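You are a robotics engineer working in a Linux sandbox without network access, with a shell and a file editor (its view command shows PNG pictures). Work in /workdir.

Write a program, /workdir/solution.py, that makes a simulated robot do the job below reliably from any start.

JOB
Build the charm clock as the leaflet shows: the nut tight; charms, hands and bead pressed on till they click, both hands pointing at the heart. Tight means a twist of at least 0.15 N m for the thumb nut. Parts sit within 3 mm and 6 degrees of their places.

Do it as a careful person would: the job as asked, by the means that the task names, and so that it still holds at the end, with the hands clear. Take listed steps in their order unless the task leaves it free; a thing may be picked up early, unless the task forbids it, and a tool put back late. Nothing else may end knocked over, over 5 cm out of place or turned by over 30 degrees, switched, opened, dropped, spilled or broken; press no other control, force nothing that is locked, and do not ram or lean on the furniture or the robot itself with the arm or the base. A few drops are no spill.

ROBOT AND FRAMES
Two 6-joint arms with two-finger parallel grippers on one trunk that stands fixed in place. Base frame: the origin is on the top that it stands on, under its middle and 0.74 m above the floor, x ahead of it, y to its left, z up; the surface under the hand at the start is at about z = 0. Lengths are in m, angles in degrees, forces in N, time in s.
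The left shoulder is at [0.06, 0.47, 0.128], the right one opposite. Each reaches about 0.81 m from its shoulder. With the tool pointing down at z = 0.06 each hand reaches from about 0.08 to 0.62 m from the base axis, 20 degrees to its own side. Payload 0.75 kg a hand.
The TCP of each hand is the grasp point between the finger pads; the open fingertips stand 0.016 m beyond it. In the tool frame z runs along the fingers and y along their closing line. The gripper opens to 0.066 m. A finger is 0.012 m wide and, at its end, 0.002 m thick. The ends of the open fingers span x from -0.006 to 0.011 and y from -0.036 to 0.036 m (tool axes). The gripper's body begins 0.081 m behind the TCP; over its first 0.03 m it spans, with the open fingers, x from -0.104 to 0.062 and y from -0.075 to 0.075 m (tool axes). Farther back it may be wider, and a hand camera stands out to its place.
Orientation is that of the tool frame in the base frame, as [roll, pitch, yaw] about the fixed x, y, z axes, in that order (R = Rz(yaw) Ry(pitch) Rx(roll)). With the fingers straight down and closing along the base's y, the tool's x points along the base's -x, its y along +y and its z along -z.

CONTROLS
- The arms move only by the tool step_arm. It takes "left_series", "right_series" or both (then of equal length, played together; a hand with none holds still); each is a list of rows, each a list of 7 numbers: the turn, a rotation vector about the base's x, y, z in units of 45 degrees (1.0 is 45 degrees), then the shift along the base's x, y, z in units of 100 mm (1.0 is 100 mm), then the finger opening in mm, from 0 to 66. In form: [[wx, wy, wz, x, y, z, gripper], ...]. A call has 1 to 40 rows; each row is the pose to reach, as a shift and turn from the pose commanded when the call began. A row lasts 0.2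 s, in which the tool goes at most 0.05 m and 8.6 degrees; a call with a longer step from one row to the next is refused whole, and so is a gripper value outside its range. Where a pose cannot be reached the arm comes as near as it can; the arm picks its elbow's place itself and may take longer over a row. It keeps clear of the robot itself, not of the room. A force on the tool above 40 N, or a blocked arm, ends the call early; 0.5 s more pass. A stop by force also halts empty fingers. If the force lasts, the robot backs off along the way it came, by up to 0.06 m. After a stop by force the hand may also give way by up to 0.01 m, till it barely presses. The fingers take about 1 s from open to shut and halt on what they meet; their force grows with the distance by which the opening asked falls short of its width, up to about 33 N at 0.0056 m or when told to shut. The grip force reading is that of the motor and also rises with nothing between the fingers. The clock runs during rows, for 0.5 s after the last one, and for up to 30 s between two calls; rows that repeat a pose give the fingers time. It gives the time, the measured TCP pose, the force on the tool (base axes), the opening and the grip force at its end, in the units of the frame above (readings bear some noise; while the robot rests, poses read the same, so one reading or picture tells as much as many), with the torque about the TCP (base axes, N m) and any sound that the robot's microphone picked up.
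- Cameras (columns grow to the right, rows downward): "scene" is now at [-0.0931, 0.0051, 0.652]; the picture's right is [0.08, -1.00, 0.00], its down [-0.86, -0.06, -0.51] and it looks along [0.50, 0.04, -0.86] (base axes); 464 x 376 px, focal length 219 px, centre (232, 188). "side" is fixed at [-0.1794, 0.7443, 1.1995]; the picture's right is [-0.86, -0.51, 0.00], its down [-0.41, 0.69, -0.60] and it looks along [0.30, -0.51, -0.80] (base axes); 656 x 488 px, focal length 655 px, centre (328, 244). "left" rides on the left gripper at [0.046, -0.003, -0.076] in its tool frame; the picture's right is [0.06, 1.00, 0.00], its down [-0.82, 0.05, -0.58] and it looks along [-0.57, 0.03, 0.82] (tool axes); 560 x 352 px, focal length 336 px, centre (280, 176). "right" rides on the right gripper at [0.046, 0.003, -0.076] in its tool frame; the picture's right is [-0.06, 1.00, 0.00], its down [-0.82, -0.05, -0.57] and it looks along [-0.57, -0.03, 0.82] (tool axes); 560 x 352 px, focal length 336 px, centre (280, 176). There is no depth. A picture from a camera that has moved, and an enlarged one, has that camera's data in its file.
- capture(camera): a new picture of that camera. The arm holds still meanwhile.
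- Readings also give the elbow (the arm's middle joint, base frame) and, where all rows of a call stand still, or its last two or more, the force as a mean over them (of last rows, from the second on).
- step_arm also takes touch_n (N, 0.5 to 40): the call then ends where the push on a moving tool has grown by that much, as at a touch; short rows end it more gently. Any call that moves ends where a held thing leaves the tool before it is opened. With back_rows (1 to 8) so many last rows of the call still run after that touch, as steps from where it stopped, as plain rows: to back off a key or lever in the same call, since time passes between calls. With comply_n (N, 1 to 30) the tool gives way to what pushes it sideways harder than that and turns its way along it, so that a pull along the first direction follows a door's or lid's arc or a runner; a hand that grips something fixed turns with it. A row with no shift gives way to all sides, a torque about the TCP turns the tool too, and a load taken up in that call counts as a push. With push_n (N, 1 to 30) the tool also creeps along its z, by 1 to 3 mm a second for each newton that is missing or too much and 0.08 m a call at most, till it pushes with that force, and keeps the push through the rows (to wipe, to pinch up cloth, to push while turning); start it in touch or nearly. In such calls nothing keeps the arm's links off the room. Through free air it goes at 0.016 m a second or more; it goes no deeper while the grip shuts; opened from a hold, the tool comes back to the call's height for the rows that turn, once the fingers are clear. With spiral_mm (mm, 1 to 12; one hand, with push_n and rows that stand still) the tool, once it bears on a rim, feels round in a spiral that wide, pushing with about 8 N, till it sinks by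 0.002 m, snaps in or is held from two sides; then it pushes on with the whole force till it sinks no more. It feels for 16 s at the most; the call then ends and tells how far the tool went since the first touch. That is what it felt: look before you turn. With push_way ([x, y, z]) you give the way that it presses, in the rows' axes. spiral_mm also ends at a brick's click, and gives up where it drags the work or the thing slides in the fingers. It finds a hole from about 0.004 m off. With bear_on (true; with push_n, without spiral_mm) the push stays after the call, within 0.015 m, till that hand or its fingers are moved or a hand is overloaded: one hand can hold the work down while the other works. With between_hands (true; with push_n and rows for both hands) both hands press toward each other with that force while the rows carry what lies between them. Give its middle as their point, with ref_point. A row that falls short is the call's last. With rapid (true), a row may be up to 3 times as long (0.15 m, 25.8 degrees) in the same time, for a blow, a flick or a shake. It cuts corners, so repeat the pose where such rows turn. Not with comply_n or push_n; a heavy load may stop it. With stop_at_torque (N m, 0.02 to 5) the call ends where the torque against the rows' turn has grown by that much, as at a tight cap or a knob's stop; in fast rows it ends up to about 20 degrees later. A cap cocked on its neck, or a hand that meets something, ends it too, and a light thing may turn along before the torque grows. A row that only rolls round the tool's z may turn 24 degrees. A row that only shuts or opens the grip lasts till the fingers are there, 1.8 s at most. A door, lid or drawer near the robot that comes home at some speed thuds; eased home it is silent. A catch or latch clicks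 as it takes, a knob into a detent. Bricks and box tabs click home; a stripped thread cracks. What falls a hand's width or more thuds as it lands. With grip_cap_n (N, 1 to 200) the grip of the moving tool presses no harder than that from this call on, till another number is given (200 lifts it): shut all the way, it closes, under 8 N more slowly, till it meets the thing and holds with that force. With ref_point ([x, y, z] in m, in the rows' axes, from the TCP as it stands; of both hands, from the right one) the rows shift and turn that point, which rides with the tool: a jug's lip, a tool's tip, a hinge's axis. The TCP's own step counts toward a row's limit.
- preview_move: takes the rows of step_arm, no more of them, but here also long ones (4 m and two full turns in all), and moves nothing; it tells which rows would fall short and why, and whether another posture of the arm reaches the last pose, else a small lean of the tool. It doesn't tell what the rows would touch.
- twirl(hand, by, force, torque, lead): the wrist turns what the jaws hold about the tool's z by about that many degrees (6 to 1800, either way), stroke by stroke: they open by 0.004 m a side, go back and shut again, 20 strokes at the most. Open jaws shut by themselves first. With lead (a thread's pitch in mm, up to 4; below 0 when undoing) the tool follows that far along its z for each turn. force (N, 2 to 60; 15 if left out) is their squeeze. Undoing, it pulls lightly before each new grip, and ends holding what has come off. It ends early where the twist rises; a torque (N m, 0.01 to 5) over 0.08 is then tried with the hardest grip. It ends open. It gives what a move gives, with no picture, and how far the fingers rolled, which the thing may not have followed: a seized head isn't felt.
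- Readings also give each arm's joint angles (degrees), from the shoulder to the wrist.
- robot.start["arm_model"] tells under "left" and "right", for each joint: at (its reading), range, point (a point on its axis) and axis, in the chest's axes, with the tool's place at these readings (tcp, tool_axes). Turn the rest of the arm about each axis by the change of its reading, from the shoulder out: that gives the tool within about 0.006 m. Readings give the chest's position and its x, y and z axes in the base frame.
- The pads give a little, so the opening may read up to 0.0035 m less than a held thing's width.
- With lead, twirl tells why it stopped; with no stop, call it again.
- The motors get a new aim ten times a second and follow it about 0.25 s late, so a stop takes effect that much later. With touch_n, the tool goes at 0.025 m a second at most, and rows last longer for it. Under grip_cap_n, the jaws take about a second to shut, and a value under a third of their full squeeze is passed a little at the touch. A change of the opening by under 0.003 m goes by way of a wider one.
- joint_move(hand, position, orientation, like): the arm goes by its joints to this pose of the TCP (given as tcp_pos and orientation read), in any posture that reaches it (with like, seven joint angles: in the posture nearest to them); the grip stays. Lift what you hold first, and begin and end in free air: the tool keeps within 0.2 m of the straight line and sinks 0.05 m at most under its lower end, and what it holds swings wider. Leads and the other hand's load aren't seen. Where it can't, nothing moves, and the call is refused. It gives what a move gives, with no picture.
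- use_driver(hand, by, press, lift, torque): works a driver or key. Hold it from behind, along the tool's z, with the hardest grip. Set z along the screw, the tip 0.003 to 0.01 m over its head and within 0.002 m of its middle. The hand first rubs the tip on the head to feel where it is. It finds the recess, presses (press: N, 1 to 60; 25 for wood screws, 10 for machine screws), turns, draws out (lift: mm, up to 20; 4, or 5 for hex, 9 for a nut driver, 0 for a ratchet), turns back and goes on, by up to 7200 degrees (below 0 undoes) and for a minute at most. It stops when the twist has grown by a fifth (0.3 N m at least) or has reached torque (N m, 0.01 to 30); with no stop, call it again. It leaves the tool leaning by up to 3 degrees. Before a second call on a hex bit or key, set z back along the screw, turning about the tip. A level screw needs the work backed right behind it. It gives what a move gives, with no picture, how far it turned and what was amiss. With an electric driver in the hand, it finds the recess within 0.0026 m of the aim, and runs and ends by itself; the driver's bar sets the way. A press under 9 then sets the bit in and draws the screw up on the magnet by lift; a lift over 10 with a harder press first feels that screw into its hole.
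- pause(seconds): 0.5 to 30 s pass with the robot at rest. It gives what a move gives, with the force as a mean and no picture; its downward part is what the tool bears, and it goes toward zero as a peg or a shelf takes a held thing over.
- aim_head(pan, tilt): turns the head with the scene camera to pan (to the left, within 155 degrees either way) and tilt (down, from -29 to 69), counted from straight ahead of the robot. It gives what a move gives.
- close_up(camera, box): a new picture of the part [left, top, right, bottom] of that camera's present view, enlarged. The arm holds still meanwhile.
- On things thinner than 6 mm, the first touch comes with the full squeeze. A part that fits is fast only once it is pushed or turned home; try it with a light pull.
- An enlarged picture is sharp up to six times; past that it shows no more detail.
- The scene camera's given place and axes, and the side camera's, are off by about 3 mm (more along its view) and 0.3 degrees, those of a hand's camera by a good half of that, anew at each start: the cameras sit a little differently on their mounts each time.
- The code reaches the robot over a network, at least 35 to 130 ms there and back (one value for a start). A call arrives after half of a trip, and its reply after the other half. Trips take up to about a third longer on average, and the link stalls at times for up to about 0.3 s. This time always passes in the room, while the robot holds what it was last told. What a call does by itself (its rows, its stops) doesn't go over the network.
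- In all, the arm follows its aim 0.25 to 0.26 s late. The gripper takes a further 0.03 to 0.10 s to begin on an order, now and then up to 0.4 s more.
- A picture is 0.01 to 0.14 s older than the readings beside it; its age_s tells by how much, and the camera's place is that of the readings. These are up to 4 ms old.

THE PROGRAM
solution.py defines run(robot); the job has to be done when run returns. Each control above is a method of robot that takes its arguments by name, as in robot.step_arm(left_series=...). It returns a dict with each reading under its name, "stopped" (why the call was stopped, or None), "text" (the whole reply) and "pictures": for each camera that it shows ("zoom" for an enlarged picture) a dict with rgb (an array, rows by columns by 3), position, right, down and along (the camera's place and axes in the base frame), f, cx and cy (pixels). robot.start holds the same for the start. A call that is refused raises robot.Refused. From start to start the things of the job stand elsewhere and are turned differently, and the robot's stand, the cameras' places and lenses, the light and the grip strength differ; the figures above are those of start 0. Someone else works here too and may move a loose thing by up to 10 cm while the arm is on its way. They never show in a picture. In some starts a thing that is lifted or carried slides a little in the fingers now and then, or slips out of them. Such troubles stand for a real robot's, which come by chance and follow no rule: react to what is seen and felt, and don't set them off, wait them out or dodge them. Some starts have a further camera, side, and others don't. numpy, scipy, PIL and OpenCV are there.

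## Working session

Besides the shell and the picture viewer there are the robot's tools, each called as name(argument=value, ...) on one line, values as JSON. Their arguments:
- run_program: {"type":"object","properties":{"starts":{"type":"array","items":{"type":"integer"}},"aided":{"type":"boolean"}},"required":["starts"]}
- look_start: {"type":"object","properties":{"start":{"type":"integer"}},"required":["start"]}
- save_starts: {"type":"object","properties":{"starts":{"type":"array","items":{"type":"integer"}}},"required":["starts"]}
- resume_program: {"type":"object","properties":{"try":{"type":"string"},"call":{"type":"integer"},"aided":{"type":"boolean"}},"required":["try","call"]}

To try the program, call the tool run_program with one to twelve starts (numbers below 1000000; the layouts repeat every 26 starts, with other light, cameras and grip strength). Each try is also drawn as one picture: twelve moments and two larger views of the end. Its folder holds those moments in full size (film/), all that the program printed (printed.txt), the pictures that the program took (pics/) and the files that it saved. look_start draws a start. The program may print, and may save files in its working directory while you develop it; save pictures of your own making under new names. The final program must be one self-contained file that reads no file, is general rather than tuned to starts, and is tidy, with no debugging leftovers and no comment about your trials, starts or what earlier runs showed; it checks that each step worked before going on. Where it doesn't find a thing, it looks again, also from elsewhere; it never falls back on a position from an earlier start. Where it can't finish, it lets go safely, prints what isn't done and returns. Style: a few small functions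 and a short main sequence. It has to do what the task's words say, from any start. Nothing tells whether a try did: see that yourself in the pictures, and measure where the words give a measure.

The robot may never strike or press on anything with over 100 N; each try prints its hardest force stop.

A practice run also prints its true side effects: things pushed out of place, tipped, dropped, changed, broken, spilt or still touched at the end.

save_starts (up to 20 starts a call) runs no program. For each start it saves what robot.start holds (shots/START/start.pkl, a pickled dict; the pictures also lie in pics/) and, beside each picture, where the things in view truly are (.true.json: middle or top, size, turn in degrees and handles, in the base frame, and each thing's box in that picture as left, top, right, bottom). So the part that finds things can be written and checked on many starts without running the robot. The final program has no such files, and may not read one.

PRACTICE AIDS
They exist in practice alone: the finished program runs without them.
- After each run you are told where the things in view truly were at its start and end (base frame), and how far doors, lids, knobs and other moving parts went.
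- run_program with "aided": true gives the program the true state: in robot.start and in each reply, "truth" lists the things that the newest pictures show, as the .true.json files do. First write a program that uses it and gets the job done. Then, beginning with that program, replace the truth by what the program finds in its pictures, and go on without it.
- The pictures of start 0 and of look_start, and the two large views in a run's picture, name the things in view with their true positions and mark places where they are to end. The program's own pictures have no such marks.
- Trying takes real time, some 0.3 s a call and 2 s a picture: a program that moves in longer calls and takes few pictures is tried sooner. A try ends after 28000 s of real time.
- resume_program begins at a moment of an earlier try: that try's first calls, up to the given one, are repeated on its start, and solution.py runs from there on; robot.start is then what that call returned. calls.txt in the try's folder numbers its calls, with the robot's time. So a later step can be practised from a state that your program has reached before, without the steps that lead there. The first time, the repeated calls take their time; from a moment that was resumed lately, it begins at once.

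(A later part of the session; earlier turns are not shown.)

View /tmp/m.png

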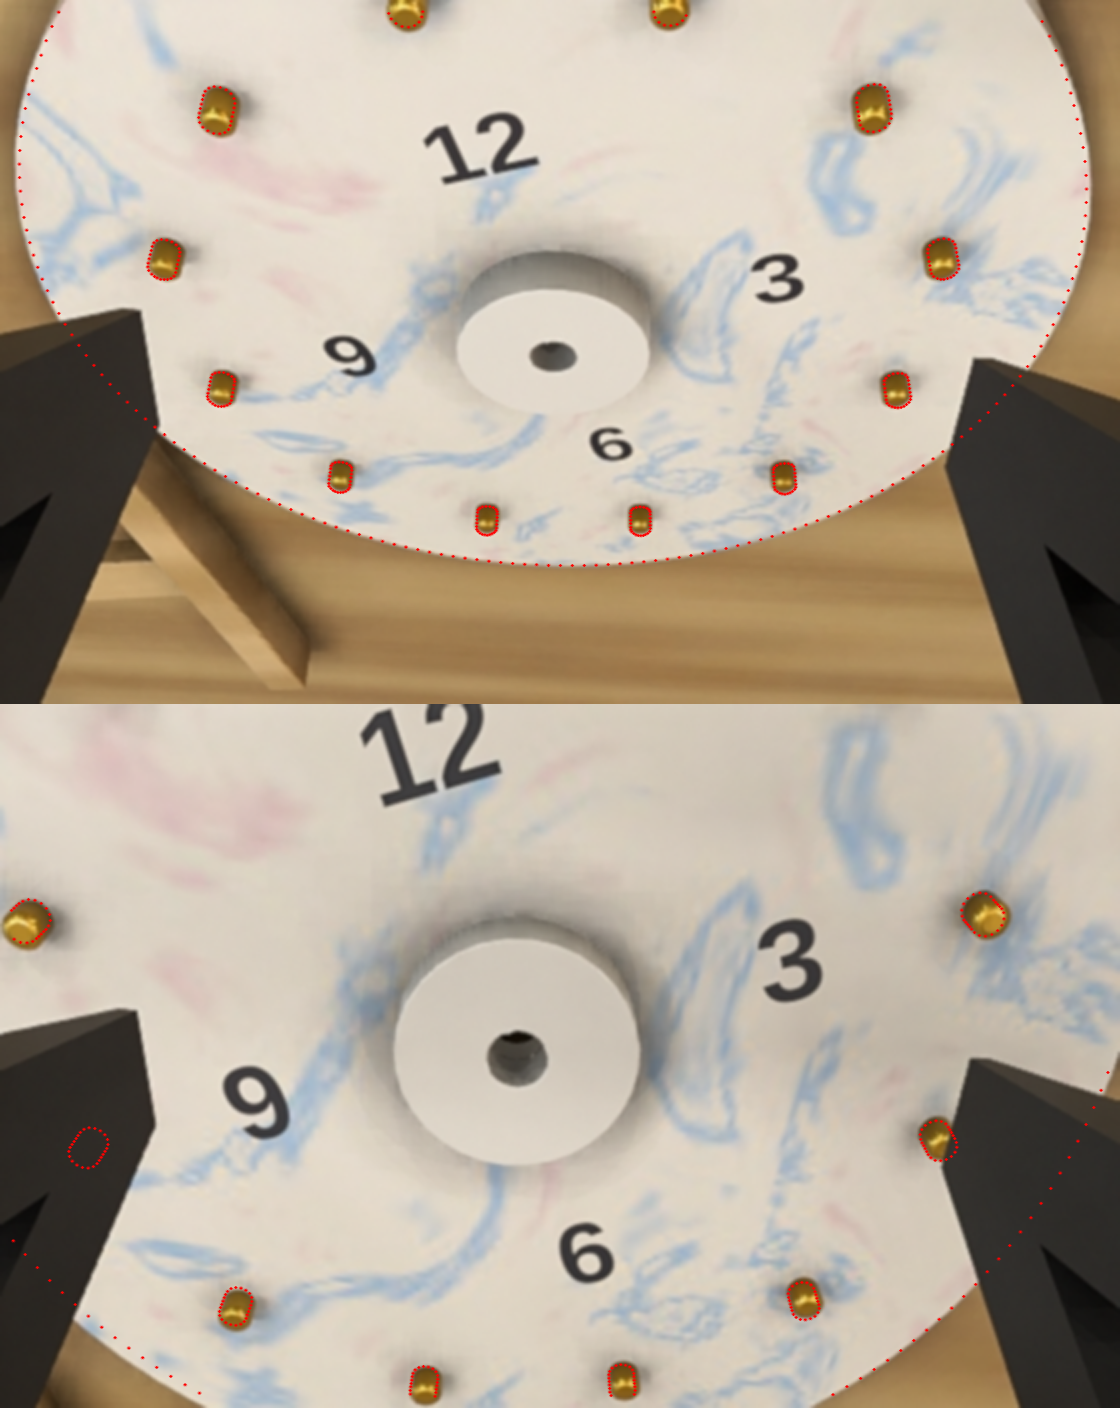

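```bash
cd /workdir && ls && wc -l src/*.py dev/*.py && cat src/a_geometry.py src/b_models.py src/c_vision.py
```

```text
dev
lay.py
lay2.py
mont.py
pics
runs
shots
solution.py
src
start0
use.sh
   82 src/a_geometry.py
   47 src/b_models.py
  182 src/c_vision.py
   40 dev/an.py
  109 dev/base.py
    3 dev/build.py
   25 dev/calib.py
  309 dev/clock.py
   20 dev/e1.py
   10 dev/e10.py
   31 dev/e2.py
   22 dev/e3.py
   26 dev/e4.py
   17 dev/e5.py
   18 dev/e6.py
   16 dev/e7.py
   24 dev/e8.py
   29 dev/e9.py
   19 dev/top.py
 1029 total
"""Builds the charm clock: dial, thumb nut, twelve charms, two hands and the bead.

The head camera finds the parts roughly. The hand cameras then fit 3D models to
the outlines of the part and of the clock, and the arm corrects until they agree.
Lengths are in m and angles in degrees; poses are 4 x 4 matrices in the base frame.
"""
import itertools

import cv2
import numpy as np
from scipy.spatial.transform import Rotation

MM = 0.001


class Trouble(Exception):
    """A step did not work."""


# ---------------------------------------------------------------- poses

def pose(rotation=np.eye(3), position=(0, 0, 0)):
    T = np.eye(4)
    T[:3, :3], T[:3, 3] = rotation, position
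    return T


def turn(degrees):
    return Rotation.from_rotvec(degrees, degrees=True).as_matrix()


def turn_of(R):
    return Rotation.from_matrix(R).as_rotvec(degrees=True)


def level(x, y, z=0.0, yaw=0.0):
    return pose(turn([0, 0, yaw]), (x, y, z))


def nudged(T, shift=(0, 0, 0), degrees=(0, 0, 0)):
    """T shifted, and turned about its own origin, in the base axes."""
    return pose(turn(degrees) @ T[:3, :3], T[:3, 3] + shift)


def gap(goal, T):
    """The shift and turn that take T to goal."""
    return goal[:3, 3] - T[:3, 3], turn_of(goal[:3, :3] @ T[:3, :3].T)


def carry(T, points):
    return np.asarray(points) @ T[:3, :3].T + T[:3, 3]


def wrap(angle, period=360.0):
    return (angle + period / 2) % period - period / 2


def bearing(vector):
    return np.degrees(np.arctan2(vector[1], vector[0]))


def polar(radius, angle):
    return np.stack([radius * np.cos(np.radians(angle)), radius * np.sin(np.radians(angle))], -1)


def yaw_of(T):
    return bearing(T[:2, 0])


def tilt_of(T):
    return np.degrees(np.arccos(np.clip(T[2, 2], -1, 1)))


def righting(T):
    """The smallest turn that sets T's z axis upright."""
    axis = np.cross(T[:3, 2], [0, 0, 1])
    return axis / max(norm(axis), 1e-9) * tilt_of(T)


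inv, norm = np.linalg.inv, np.linalg.norm


# ---------------------------------------------------------------- shapes of the parts

class Solid:
    """A flat shape (mm, anticlockwise) drawn upward through levels of (height, scale)."""

    def __init__(self, colour, shape, levels, at=np.eye(4), convex=True, spacing=1.0):
        self.colour, self.convex = colour, convex
        self.rings = carry(at, np.array([np.c_[shape * s, np.full(len(shape), z)] for z, s in levels]) * MM)
        self.middle = self.rings.mean((0, 1))
        ring, ahead = self.rings, np.roll(self.rings, -1, 1)
        sides = np.cross(ahead[:-1] - ring[1:], ahead[1:] - ring[:-1])
        sides /= norm(sides, axis=-1, keepdims=True)
        lid = np.broadcast_to(at[:3, 2], (1, len(shape), 3))
        faces = np.concatenate([-lid, sides, lid])
        start, end, one, other = (np.concatenate(pair).reshape(-1, 3) for pair in (
            (ring, ring[:-1]), (ahead, ring[1:]), (faces[:-1], sides), (faces[1:], np.roll(sides, 1, 1))))
        counts = np.maximum(1, np.round(norm(end - start, axis=1) / (spacing * MM))).astype(int)
        edge = np.repeat(np.arange(len(counts)), counts)
        share = np.concatenate([(np.arange(n) + 0.5) / n for n in counts])[:, None]
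        self.points = start[edge] + (end - start)[edge] * share
        self.along = ((end - start) / norm(end - start, axis=1, keepdims=True))[edge]
        self.faces = one[edge], other[edge]

    def rim(self, eye):
        """The points where the surface turns away from the eye, with their tangents and normals."""
        one, other = self.faces
        sight = eye - self.points
        keep = np.sum(one * sight, 1) * np.sum(other * sight, 1) < 0
        return self.points[keep], self.along[keep], (one + other)[keep]


def disc(radius, sides=32):
    return polar(radius, np.arange(sides) * 360 / sides)


def mirrored(half):
    """The shape whose upper half, from the +x axis round to the -x axis, is given."""
    half = np.array(half, float)
    return np.vstack([half, half[-2:0:-1] * [1, -1]])


def five_fold(angles, radii):
    """The shape with these radii from a tip (0 degrees) to the next valley (36 degrees)."""
    angles, radii = np.r_[angles, 72 - np.array(angles[-2:0:-1])], np.r_[radii, radii[-2:0:-1]]
    return np.vstack([polar(radii, angles + 72 * k) for k in range(5)])


# ---------------------------------------------------------------- fitting models to pictures

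# How much a pixel looks like each colour, from its shares of red, green and blue
# and its brightness. Each rises by about 1 from the surroundings to the thing.
LIKENESS = {
    "blue": lambda r, g, b, v: (b - np.maximum(r, g)) / 0.14,
    "pink": lambda r, g, b, v: np.minimum(r - g, 2.5 * (b - g)) / 0.14,
    "red": lambda r, g, b, v: (r - np.maximum(g, b)) / 0.22,
    "yellow": lambda r, g, b, v: np.minimum(2 * g - r - b, r - b) / 0.16,
    "brass": lambda r, g, b, v: (np.minimum(r, g) - b) / 0.13,
    "orange": lambda r, g, b, v: (r - g) / 0.12,
    "green": lambda r, g, b, v: (g - np.maximum(r, b)) / 0.16,
    "teal": lambda r, g, b, v: (np.minimum(g, b) - r) / 0.14,
    "black": lambda r, g, b, v: -np.log(r * v + 0.05) / 0.6,
    "white": lambda r, g, b, v: np.log(np.minimum(np.minimum(r, g), b) * v + 0.05) / 0.3,
}


def likeness(rgb, colour):
    total = rgb.sum(-1) + 0.08
    return LIKENESS[colour](*np.moveaxis(rgb + 0.08 / 3, -1, 0) / total, total)


class View:
    """A picture and the pose of the camera that took it."""

    def __init__(self, picture, correction=np.eye(4), blockers=()):
        axes = np.stack([picture[k] for k in ("right", "down", "along")], 1)
        self.pose = correction @ pose(Rotation.from_matrix(axes).as_matrix(), picture["position"])
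        self.rgb = cv2.GaussianBlur(picture["rgb"].astype(np.float32) / 255, (0, 0), 0.7)
        self.f, self.centre = picture["f"], np.array([picture["cx"], picture["cy"]]) - 0.5
        self.size = np.array(self.rgb.shape[1::-1])
        self.blockers = list(blockers)
        self.maps = {}

    def local(self, points):
        return (np.asarray(points) - self.pose[:3, 3]) @ self.pose[:3, :3]

    def project(self, points):
        p = self.local(points)
        return self.centre + self.f * p[..., :2] / np.maximum(p[..., 2:], 0.005)

    def on_level(self, pixel, z):
        ray = self.pose[:3, :3] @ np.r_[(pixel - self.centre) / self.f, 1]
        return self.pose[:3, 3] + ray * (z - self.pose[2, 3]) / min(ray[2], -0.05)

    def shows(self, pixels, margin=0):
        return np.all((pixels >= margin) & (pixels <= self.size - 1 - margin), -1)

    def scale(self, point):
        """Pixels per metre at that point."""
        return self.f / max(self.local(point)[2], 0.03)

    def likeness(self, colour):
        if colour not in self.maps:
            self.maps[colour] = likeness(self.rgb, colour).astype(np.float32)
        return self.maps[colour]


def sample(image, pixels):
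    pixels = pixels.astype(np.float32)
    return cv2.remap(image, pixels[..., 0], pixels[..., 1], cv2.INTER_LINEAR, borderMode=cv2.BORDER_REPLICATE)


def paint(canvas, view, solid, T, value, grow=0):
    """Draws the solid's image."""
    rings = np.round(np.clip(view.project(carry(T, solid.rings)), -9000, 9000) * 16).astype(np.int32)
    if solid.convex:
        shapes = [cv2.convexHull(rings.reshape(-1, 2))]
    else:
        ahead = np.roll(rings, -1, 1)
        shapes = [*rings, *np.stack([rings[0], ahead[0], ahead[1], rings[1]], 1)]
    for shape in shapes:
        cv2.fillPoly(canvas, [shape], value, cv2.LINE_8, 4)
        if grow:
            cv2.polylines(canvas, [shape], True, value, 2 * grow, cv2.LINE_8, 4)


def outline(view, solids, T):
    """The visible outline: points of the model, their outward normals in the picture, and colours."""
    eye = carry(inv(T), view.pose[:3, 3])
    solids = sorted(solids, key=lambda s: (round(s.rings[0, 0, 2], 4), -norm(s.middle - eye)))
    labels = np.zeros(view.size[::-1], np.uint8)
    for k, solid in enumerate(solids, 1):
        paint(labels, view, solid, T, k)
    for solid, where in view.blockers:
        paint(labels, view, solid, where, 255, grow=4)
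    colours = np.array([""] + [s.colour for s in solids] + [""] * (255 - len(solids)))
    found = [(np.zeros((0, 3)), np.zeros((0, 2)), colours[:0])]
    for k, solid in enumerate(solids, 1):
        if not solid.colour:
            continue
        points, along, outward = solid.rim(eye)
        pixels, ahead, out = (view.project(carry(T, points + 1e-4 * d)) for d in (0, along, outward))
        normals = (ahead - pixels)[:, ::-1] * [1, -1]
        normals *= np.sign(np.sum(normals * (out - pixels), 1))[:, None] / (norm(normals, axis=1)[:, None] + 1e-12)
        keep = view.shows(pixels, 5) & (view.local(carry(T, points))[:, 2] > 0.02)
        points, pixels, normals = points[keep], pixels[keep], normals[keep]
        inner, outer = (labels[tuple(np.round(pixels + d * normals).astype(int).T[::-1])] for d in (-1.5, 2.5))
        keep = (colours[inner] == solid.colour) & (outer < k) & (colours[outer] != solid.colour)
        found.append((points[keep], normals[keep], colours[np.full(keep.sum(), k)]))
    return [np.concatenate(column) for column in zip(*found)]


def edge_offsets(view, pixels, normals, colours, reach):
    """How far along each normal the colour's edge lies (pixels), and how clear it is (0 to 1)."""
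    step = max(0.5, reach / 16)
    ticks = np.arange(-reach, reach + step / 2, step)
    line = pixels[:, None] + normals[:, None] * ticks[:, None]
    out = normals[:, None]
    fall = np.zeros(line.shape[:2])
    for colour in set(colours):
        mine, span = colours == colour, max(2.5, 1.5 * step)
        image = view.likeness(colour)
        fall[mine] = sample(image, (line - span * out)[mine]) - sample(image, (line + span * out)[mine])
    clear = np.clip(fall * 1.6, 0, 1) * view.shows(line, 2)
    sharp = norm(sample(view.rgb, line - 1.2 * step * out) - sample(view.rgb, line + 1.2 * step * out), axis=-1)
    score = clear * (sharp + 0.01) * np.exp(-0.5 * (ticks / reach) ** 2)
    best, rows = np.clip(score.argmax(1), 1, len(ticks) - 2), np.arange(len(pixels))
    before, peak, after = (score[rows, best + i] for i in (-1, 0, 1))
    fine = np.clip(0.5 * (after - before) / np.maximum(2 * peak - before - after, 1e-9), -1, 1)
    return ticks[best] + fine * step, clear[rows, best] * (peak >= np.maximum(before, after))


def slide(view, solids, T, reach):
    """Slides the model across the picture to where its outline matches best. Gives the pose and a score."""
    points, normals, colours = outline(view, solids, T)
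    if len(points) < 10:
        return T, 0.0
    keep = slice(None, None, 1 + len(points) // 250)
    points, normals, colours = carry(T, points[keep]), normals[keep], colours[keep]
    scale = view.scale(points.mean(0))
    step = max(1.0, reach * scale / 10)
    ticks = np.arange(-reach * scale, reach * scale + 0.1, step)
    shifts = np.stack(np.meshgrid(ticks, ticks), -1).reshape(-1, 1, 2)
    score = np.zeros(len(shifts))
    for colour in set(colours):
        mine = colours == colour
        pixels, out = view.project(points[mine]) + shifts, normals[mine] * max(2.0, step)
        fall = sample(view.likeness(colour), pixels - out) - sample(view.likeness(colour), pixels + out)
        score += np.clip(fall, -0.3, 1).sum(1) / len(points)
    best = np.argmax(score * (1 - 0.1 * (norm(shifts[:, 0], axis=1) / (reach * scale)) ** 2))
    return nudged(T, view.pose[:3, :2] @ shifts[best, 0] / scale), score[best]


def fit(views, solids, T, reach, slack, prior=None):
    """Moves the model until its outline lies on the edges in the pictures.

    slack tells how far it may well be from prior: x, y, z and three turns.
    Gives the pose and the share of the outline that found its edge.
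    """
    prior = T if prior is None else prior
    stiffness = np.diag(1 / np.square(slack))
    share = 0.0
    for stage in (1, 0.6, 0.35, 0.2, 0.1, 0.1):
        rows = []
        for view in views:
            points, normals, colours = outline(view, solids, T)
            if len(points) < 5:
                continue
            points = carry(T, points)
            pixels, scale = view.project(points), view.scale(points.mean(0))
            span = max(reach * stage * scale, 0.7 * MM * scale, 3.0)
            offsets, clear = edge_offsets(view, pixels, normals, colours, span)
            moves = [carry(nudged(T, x[:3], x[3:]) @ inv(T), points) for x in np.diag([1e-5] * 3 + [0.01] * 3)]
            slopes = np.sum((view.project(np.array(moves)) - pixels) * normals, -1).T / ([1e-5] * 3 + [0.01] * 3)
            noise = np.hypot(0.5, 0.15 * MM * scale) * np.sqrt(max(1, len(points) / 80))
            rows.append(np.c_[slopes, offsets, clear, np.full((len(points), 2), [max(span / 4, 0.8), noise])])
        if not rows:
            return T, 0.0
        rows = np.vstack(rows)
        slopes, (offsets, clear, spread, noise) = rows[:, :6], rows[:, 6:].T
        x = np.zeros(6)
        for softness in (3, 2, 1, 1, 1):
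            weights = clear / (1 + ((offsets - slopes @ x) / (spread * softness)) ** 2) ** 2 / noise ** 2
            x = np.linalg.solve(slopes.T * weights @ slopes + stiffness,
                                slopes.T * weights @ offsets + stiffness @ np.r_[gap(prior, T)])
        T = nudged(T, x[:3], x[3:])
        share = np.mean((clear > 0.3) & (np.abs(offsets - slopes @ x) < 1.8 * spread))
    return T, share
```

```bash
cd /workdir && cat dev/base.py dev/an.py dev/calib.py dev/build.py use.sh; ls runs runs/*/ | head -100
```

```text
import numpy as np, pickle, os, sys, time
from scipy.spatial.transform import Rotation as Rot
np.set_printoptions(precision=4, suppress=True, linewidth=160)
SH={'left':np.array([0.06,0.47,0.128]),'right':np.array([0.06,-0.47,0.128])}
def proj(c, p):
    d = np.array(p) - c['position']
    z = d @ c['along']
    return np.stack([c['cx'] + c['f']*(d@c['right'])/z, c['cy'] + c['f']*(d@c['down'])/z],-1)
def down(yaw, tilt=0):
    return Rot.from_euler('z', yaw, degrees=True)*Rot.from_euler('y', -tilt, degrees=True)*Rot.from_euler('xyz',[180,0,180],degrees=True)
class Log:
    def __init__(s, robot):
        s.robot=robot; s.last=robot.start; s.log=[]; s.start=robot.start; s.Refused=robot.Refused; s.n=0
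    def __getattr__(s, name):
        def f(**kw):
            s.n+=1
            r=getattr(s.robot,name)(**kw)
            if 'left_tcp_pos' in r: s.last=r
            e={k:v for k,v in r.items() if k!='pictures'}
            e['pictures']={k:{a:b for a,b in v.items() if a!='rgb'} for k,v in r.get('pictures',{}).items()}
            s.log.append((s.n,name,kw,e,{k:v for k,v in s.last.items() if k not in('pictures','text','truth')}))
            return r
        return f
    def save(s): pickle.dump(s.log,open('log.pkl','wb'))
class Arm:
    def __init__(s, robot, h):
        s.robot, s.h = robot, h; s.g=robot.last[h+'_width']*1000; s.g=min(66,s.g)
    @property
    def p(s): return np.array(s.robot.last[s.h+'_tcp_pos'])
    @property
    def R(s): return Rot.from_euler('xyz', s.robot.last[s.h+'_orientation'], degrees=True)
    def rel(s, d, w=(0,0,0), g=None, step=0.04, hold=1, say=True, **kw):
        g = s.g if g is None else g
        d=np.array(d,float); w=np.array(w,float)
        n = int(max(1, np.ceil(np.linalg.norm(d)/step), np.ceil(np.degrees(np.linalg.norm(w))/8)))
        rows = [list(np.degrees(w)/45*i/n)+list(d*10*i/n)+[g] for i in range(1,n+1)]
        r = s.robot.step_arm(**{s.h+'_series': rows+[rows[-1]]*hold}, **kw)
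        s.g=g
        if say: s.say(r)
        return r
    def say(s,r):
        h=s.h
        print(s.robot.n, h, 't',r['t'], r[h+'_tcp_pos'], r[h+'_orientation'], 'F',r[h+'_wrist_force'],'T',r[h+'_wrist_torque'],'w',r[h+'_width'],r[h+'_grasp_force'], r['stopped'], {k:v for k,v in r.items() if not k.startswith(('left','right','chest','head')) and k not in('t','text','pictures','stopped','truth')})
    def go(s, p, R, g=None, it=1, **kw):
        for i in range(it):
            r=s.rel(np.array(p)-s.p, (R*s.R.inv()).as_rotvec(), g, **kw)
        return r
    def cam(s): return s.robot.capture(camera=s.h)['pictures'][s.h]
def zoom(robot, cam, c, p, z):
    u=proj(c,p); H,W=c['rgb'].shape[:2]; w,h=W/z,H/z
    x=int(np.clip(u[0]-w/2,0,W-w)); y=int(np.clip(u[1]-h/2,0,H-h))
    return robot.close_up(camera=cam, box=[x,y,int(x+w),int(y+h)])['pictures']['zoom']
def viewpose(target, yaw, tilt, dist, v=110):
    R=down(yaw,tilt)
    ray=np.array([-0.57,0,0.82])+ (v-176)/336*np.array([-0.82,0,-0.57]); ray/=np.linalg.norm(ray)
    return np.array(target)-R.apply(np.array([0.046,0,-0.076])+dist*ray), R
J6=[0,1,3,4,5,6]
class Kin:
    def __init__(s, start, h):
        m=start['arm_model'][h]; o=np.array(start['chest position'])
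        s.q0=np.radians(np.array(m['at'])[J6]); s.pt=np.array(m['point'])[J6]+o
        s.ax=np.array(m['axis'])[J6]; s.ax/=np.linalg.norm(s.ax,axis=1)[:,None]
        s.p0=np.array(m['tcp'])+o; s.R0=Rot.from_matrix(np.array(m['tool_axes']).T).as_matrix()
        s.lim=np.radians(np.array(m['range'])[J6])
    def fk(s,q):
        R=np.eye(3); t=np.zeros(3); A=[];P=[]
        for i in range(6):
            A.append(R@s.ax[i]); P.append(R@s.pt[i]+t)
            Q=Rot.from_rotvec(s.ax[i]*(q[i]-s.q0[i])).as_matrix()
            t=t+R@(s.pt[i]-Q@s.pt[i]); R=R@Q
        p=R@s.p0+t; A=np.array(A);P=np.array(P)
        return p,R@s.R0,np.vstack([np.cross(A,p-P).T,A.T])
    def ik(s,p,R,q):
        q=np.array(q,float)
        for i in range(30):
            p1,R1,J=s.fk(q); e=np.r_[p-p1,Rot.from_matrix(R@R1.T).as_rotvec()]
            if np.abs(e).max()<1e-6: break
            q+=np.clip(np.linalg.solve(J.T@J+1e-6*np.eye(6),J.T@e),-.3,.3)
        return q
def tofile():
    sys.stdout=open('out.txt','w',buffering=1)
def truth(robot,name,near=None,cam='side'):
    T=robot.capture(camera=cam)['truth']
    T=[t for t in T if t['name']==name]
    if near is not None: T.sort(key=lambda t:np.linalg.norm(np.array(t['centre'][:2])-near[:2]))
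    print('   truth',T[0] if T else None)
    return T[0] if T else None
def wrap(a,m=360): return (a+m/2)%m-m/2
def extra(r): return '\n'.join('      '+l for l in r['text'].split('\n') if not l.startswith(('left_','right_','chest','head','t:','left joints','right joints')))
def say(s,r):
    h=s.h
    print(s.robot.n, h, 't',r['t'], r[h+'_tcp_pos'], r[h+'_orientation'], 'F',r[h+'_wrist_force'],'T',r[h+'_wrist_torque'],'w',r[h+'_width'],r[h+'_grasp_force'])
    if extra(r): print(extra(r))
Arm.say=say
def truth(robot,name,near=None,cam='side'):
    T=robot.capture(camera=cam)['truth']
    T=[t for t in T if t['name']==name]
    if near is not None: T.sort(key=lambda t:np.linalg.norm(np.array(t['centre'][:2])-near[:2]))
    print('   truth',*([T[0][k] for k in ('name','centre','yaw','tilt')] if T else [None]))
    return T[0] if T else None
def pick(A,p,yaw,tilt,g,lift=0.1):
    p=np.array(p[:2]); R=down(yaw,tilt); tip=R.apply([0,0,0.012])
    A.go(np.r_[p,0.06]-tip,R,g=g)
    A.go(np.r_[p,0.03]-tip,R)
    A.go(np.r_[p,0.02]-tip,R)
    A.rel([0,0,-0.03],step=0.003,touch_n=4)
    A.cam()
    A.rel([0,0,0],g=0); A.cam()
    A.rel([0,0,lift],step=0.02)
import pickle,json,glob,numpy as np,cv2,os
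from PIL import Image, ImageDraw
from scipy.spatial.transform import Rotation as Rot
from scipy.optimize import least_squares
np.set_printoptions(precision=4, suppress=True, linewidth=170)
def last(k=-1): return sorted(glob.glob('/workdir/runs/*'))[k]
def loadpic(f):
    c={k:(np.array(v) if isinstance(v,list) else v) for k,v in json.load(open(f[:-4]+'.json')).items()}
    c['rgb']=np.array(Image.open(f).convert('RGB')); return c
def pics(D, kinds=('capture','close_up')):
    log=pickle.load(open(D+'/log.pkl','rb'))
    fs=[f for f in sorted(glob.glob(D+'/pics/*.png')) if not os.path.basename(f).startswith('000')]
    es=[e for e in log if e[1] in ('capture','close_up')]
    assert len(fs)==len(es),(len(fs),len(es))
    out=[]
    for f,e in zip(fs,es):
        c=loadpic(f); c['cam']=e[2]['camera']; c['state']=e[4]; c['file']=f; c['kind']=e[1]; c['truth']=e[3].get('truth'); c['n']=e[0]; out.append(c)
    return out
def camR(c):
    M=np.stack([c['right'],c['down'],c['along']],1); return Rot.from_matrix(M).as_matrix()
def pr(c,P,R=None,t=None):
    R=camR(c) if R is None else R; t=c['position'] if t is None else t
    d=(np.asarray(P)-t)@R
    return np.stack([c['cx']+c['f']*d[...,0]/d[...,2],c['cy']+c['f']*d[...,1]/d[...,2]],-1)
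def overlay(view, items, k=2, crop=None):
    import clock as C
    im=cv2.resize((np.clip(view.rgb,0,1)*255).astype(np.uint8),None,fx=k,fy=k,interpolation=cv2.INTER_CUBIC)
    for solids,T,col in items:
        P,n,c=C.outline(view,solids,T)
        for u in view.project(C.carry(T,P)):
            cv2.circle(im,tuple(np.round(((u+0.5)*k-0.5)*16).astype(int)),14,col,-1,cv2.LINE_AA,4)
    return im
def sheet(ims,cols,out='/tmp/m.png',labels=None):
    h=max(i.shape[0] for i in ims); w=max(i.shape[1] for i in ims); rows=(len(ims)+cols-1)//cols
    M=np.zeros((rows*h,cols*w,3),np.uint8)
    for k,i in enumerate(ims):
        i=np.ascontiguousarray(i)
        if labels: cv2.putText(i,str(labels[k]),(3,14),0,0.45,(255,0,0),1,cv2.LINE_AA)
        M[k//cols*h:k//cols*h+i.shape[0],k%cols*w:k%cols*w+i.shape[1]]=i
    Image.fromarray(M).save(out)
from an import *
from clock import *
def calib(make,x0,V,Ts,steps,iters=3,fixed=None):
    x=np.array(x0,float)
    for it in range(iters):
        S=make(*x); data=[]
        for k,v in enumerate(V):
            Ts[k],sh=fit([v],S,Ts[k],0.001,[.02,.02,.02,5,5,5])
            P,n,c=outline(v,S,Ts[k]); u=v.project(carry(Ts[k],P)); o,cl=edge_offsets(v,u,n,c,4)
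            allP=np.vstack([s.rings.reshape(-1,3) for s in S])
            j=np.argsort(np.linalg.norm(P[:,None]-allP[None],axis=2),1)[:,0]
            data.append((P,n,u+n*o[:,None],cl,j,allP))
        def res(y):
            allQ=np.vstack([s.rings.reshape(-1,3) for s in make(*y[:len(x)])]); out=[]
            for k,(P,n,tg,cl,j,allP) in enumerate(data):
                d=y[len(x)+6*k:][:6]; T=nudged(Ts[k],d[:3]*MM,d[3:])
                out.append(np.sum((V[k].project(carry(T,P+allQ[j]-allP[j]))-tg)*n,1)*cl)
            out.append((y[:len(x)]-x0)/steps)
            return np.concatenate(out)
        s=least_squares(res,np.r_[x,np.zeros(6*len(V))],loss='cauchy',f_scale=0.6,max_nfev=8)
        x=s.x[:len(x)]
        for k in range(len(V)):
            d=s.x[len(x)+6*k:][:6]; Ts[k]=nudged(Ts[k],d[:3]*MM,d[3:])
        print(x.round(2),np.median(np.abs(s.fun)))
    return x
import glob
s=''.join(open(f).read() for f in sorted(glob.glob('/workdir/src/[a-z]_*.py')))
open('/workdir/dev/clock.py','w').write(s.rstrip()+'\n')
#!/bin/bash
echo "import sys; sys.path.insert(0,'/workdir/dev')" > /workdir/solution.py; cat /workdir/dev/$1.py >> /workdir/solution.py; date
runs:
002_start1
004_start0
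005_start0
006_start0
007_start0
008_start0
009_start0
010_start0
011_start0
012_start0
013_start0
014_start0
015_start0
016_start27
016_start33
016_start44

runs/002_start1/:
pics

runs/004_start0/:
calls.txt
film
film.png
pics
printed.txt
solution.py

runs/005_start0/:
calls.txt
film
film.png
pics
printed.txt
solution.py

runs/006_start0/:
calls.txt
film
film.png
log.pkl
pics
printed.txt
solution.py

runs/007_start0/:
calls.txt
film
film.png
pics
printed.txt
solution.py

runs/008_start0/:
calls.txt
film
film.png
log.pkl
out.pkl
pics
printed.txt
solution.py

runs/009_start0/:
calls.txt
film
film.png
log.pkl
pics
printed.txt
solution.py

runs/010_start0/:
calls.txt
film
film.png
log.pkl
out.txt
pics
printed.txt
solution.py

runs/011_start0/:
calls.txt
film
film.png
log.pkl
out.txt
pics
printed.txt
solution.py

runs/012_start0/:
calls.txt
film
film.png
log.pkl
out.txt
pics
```

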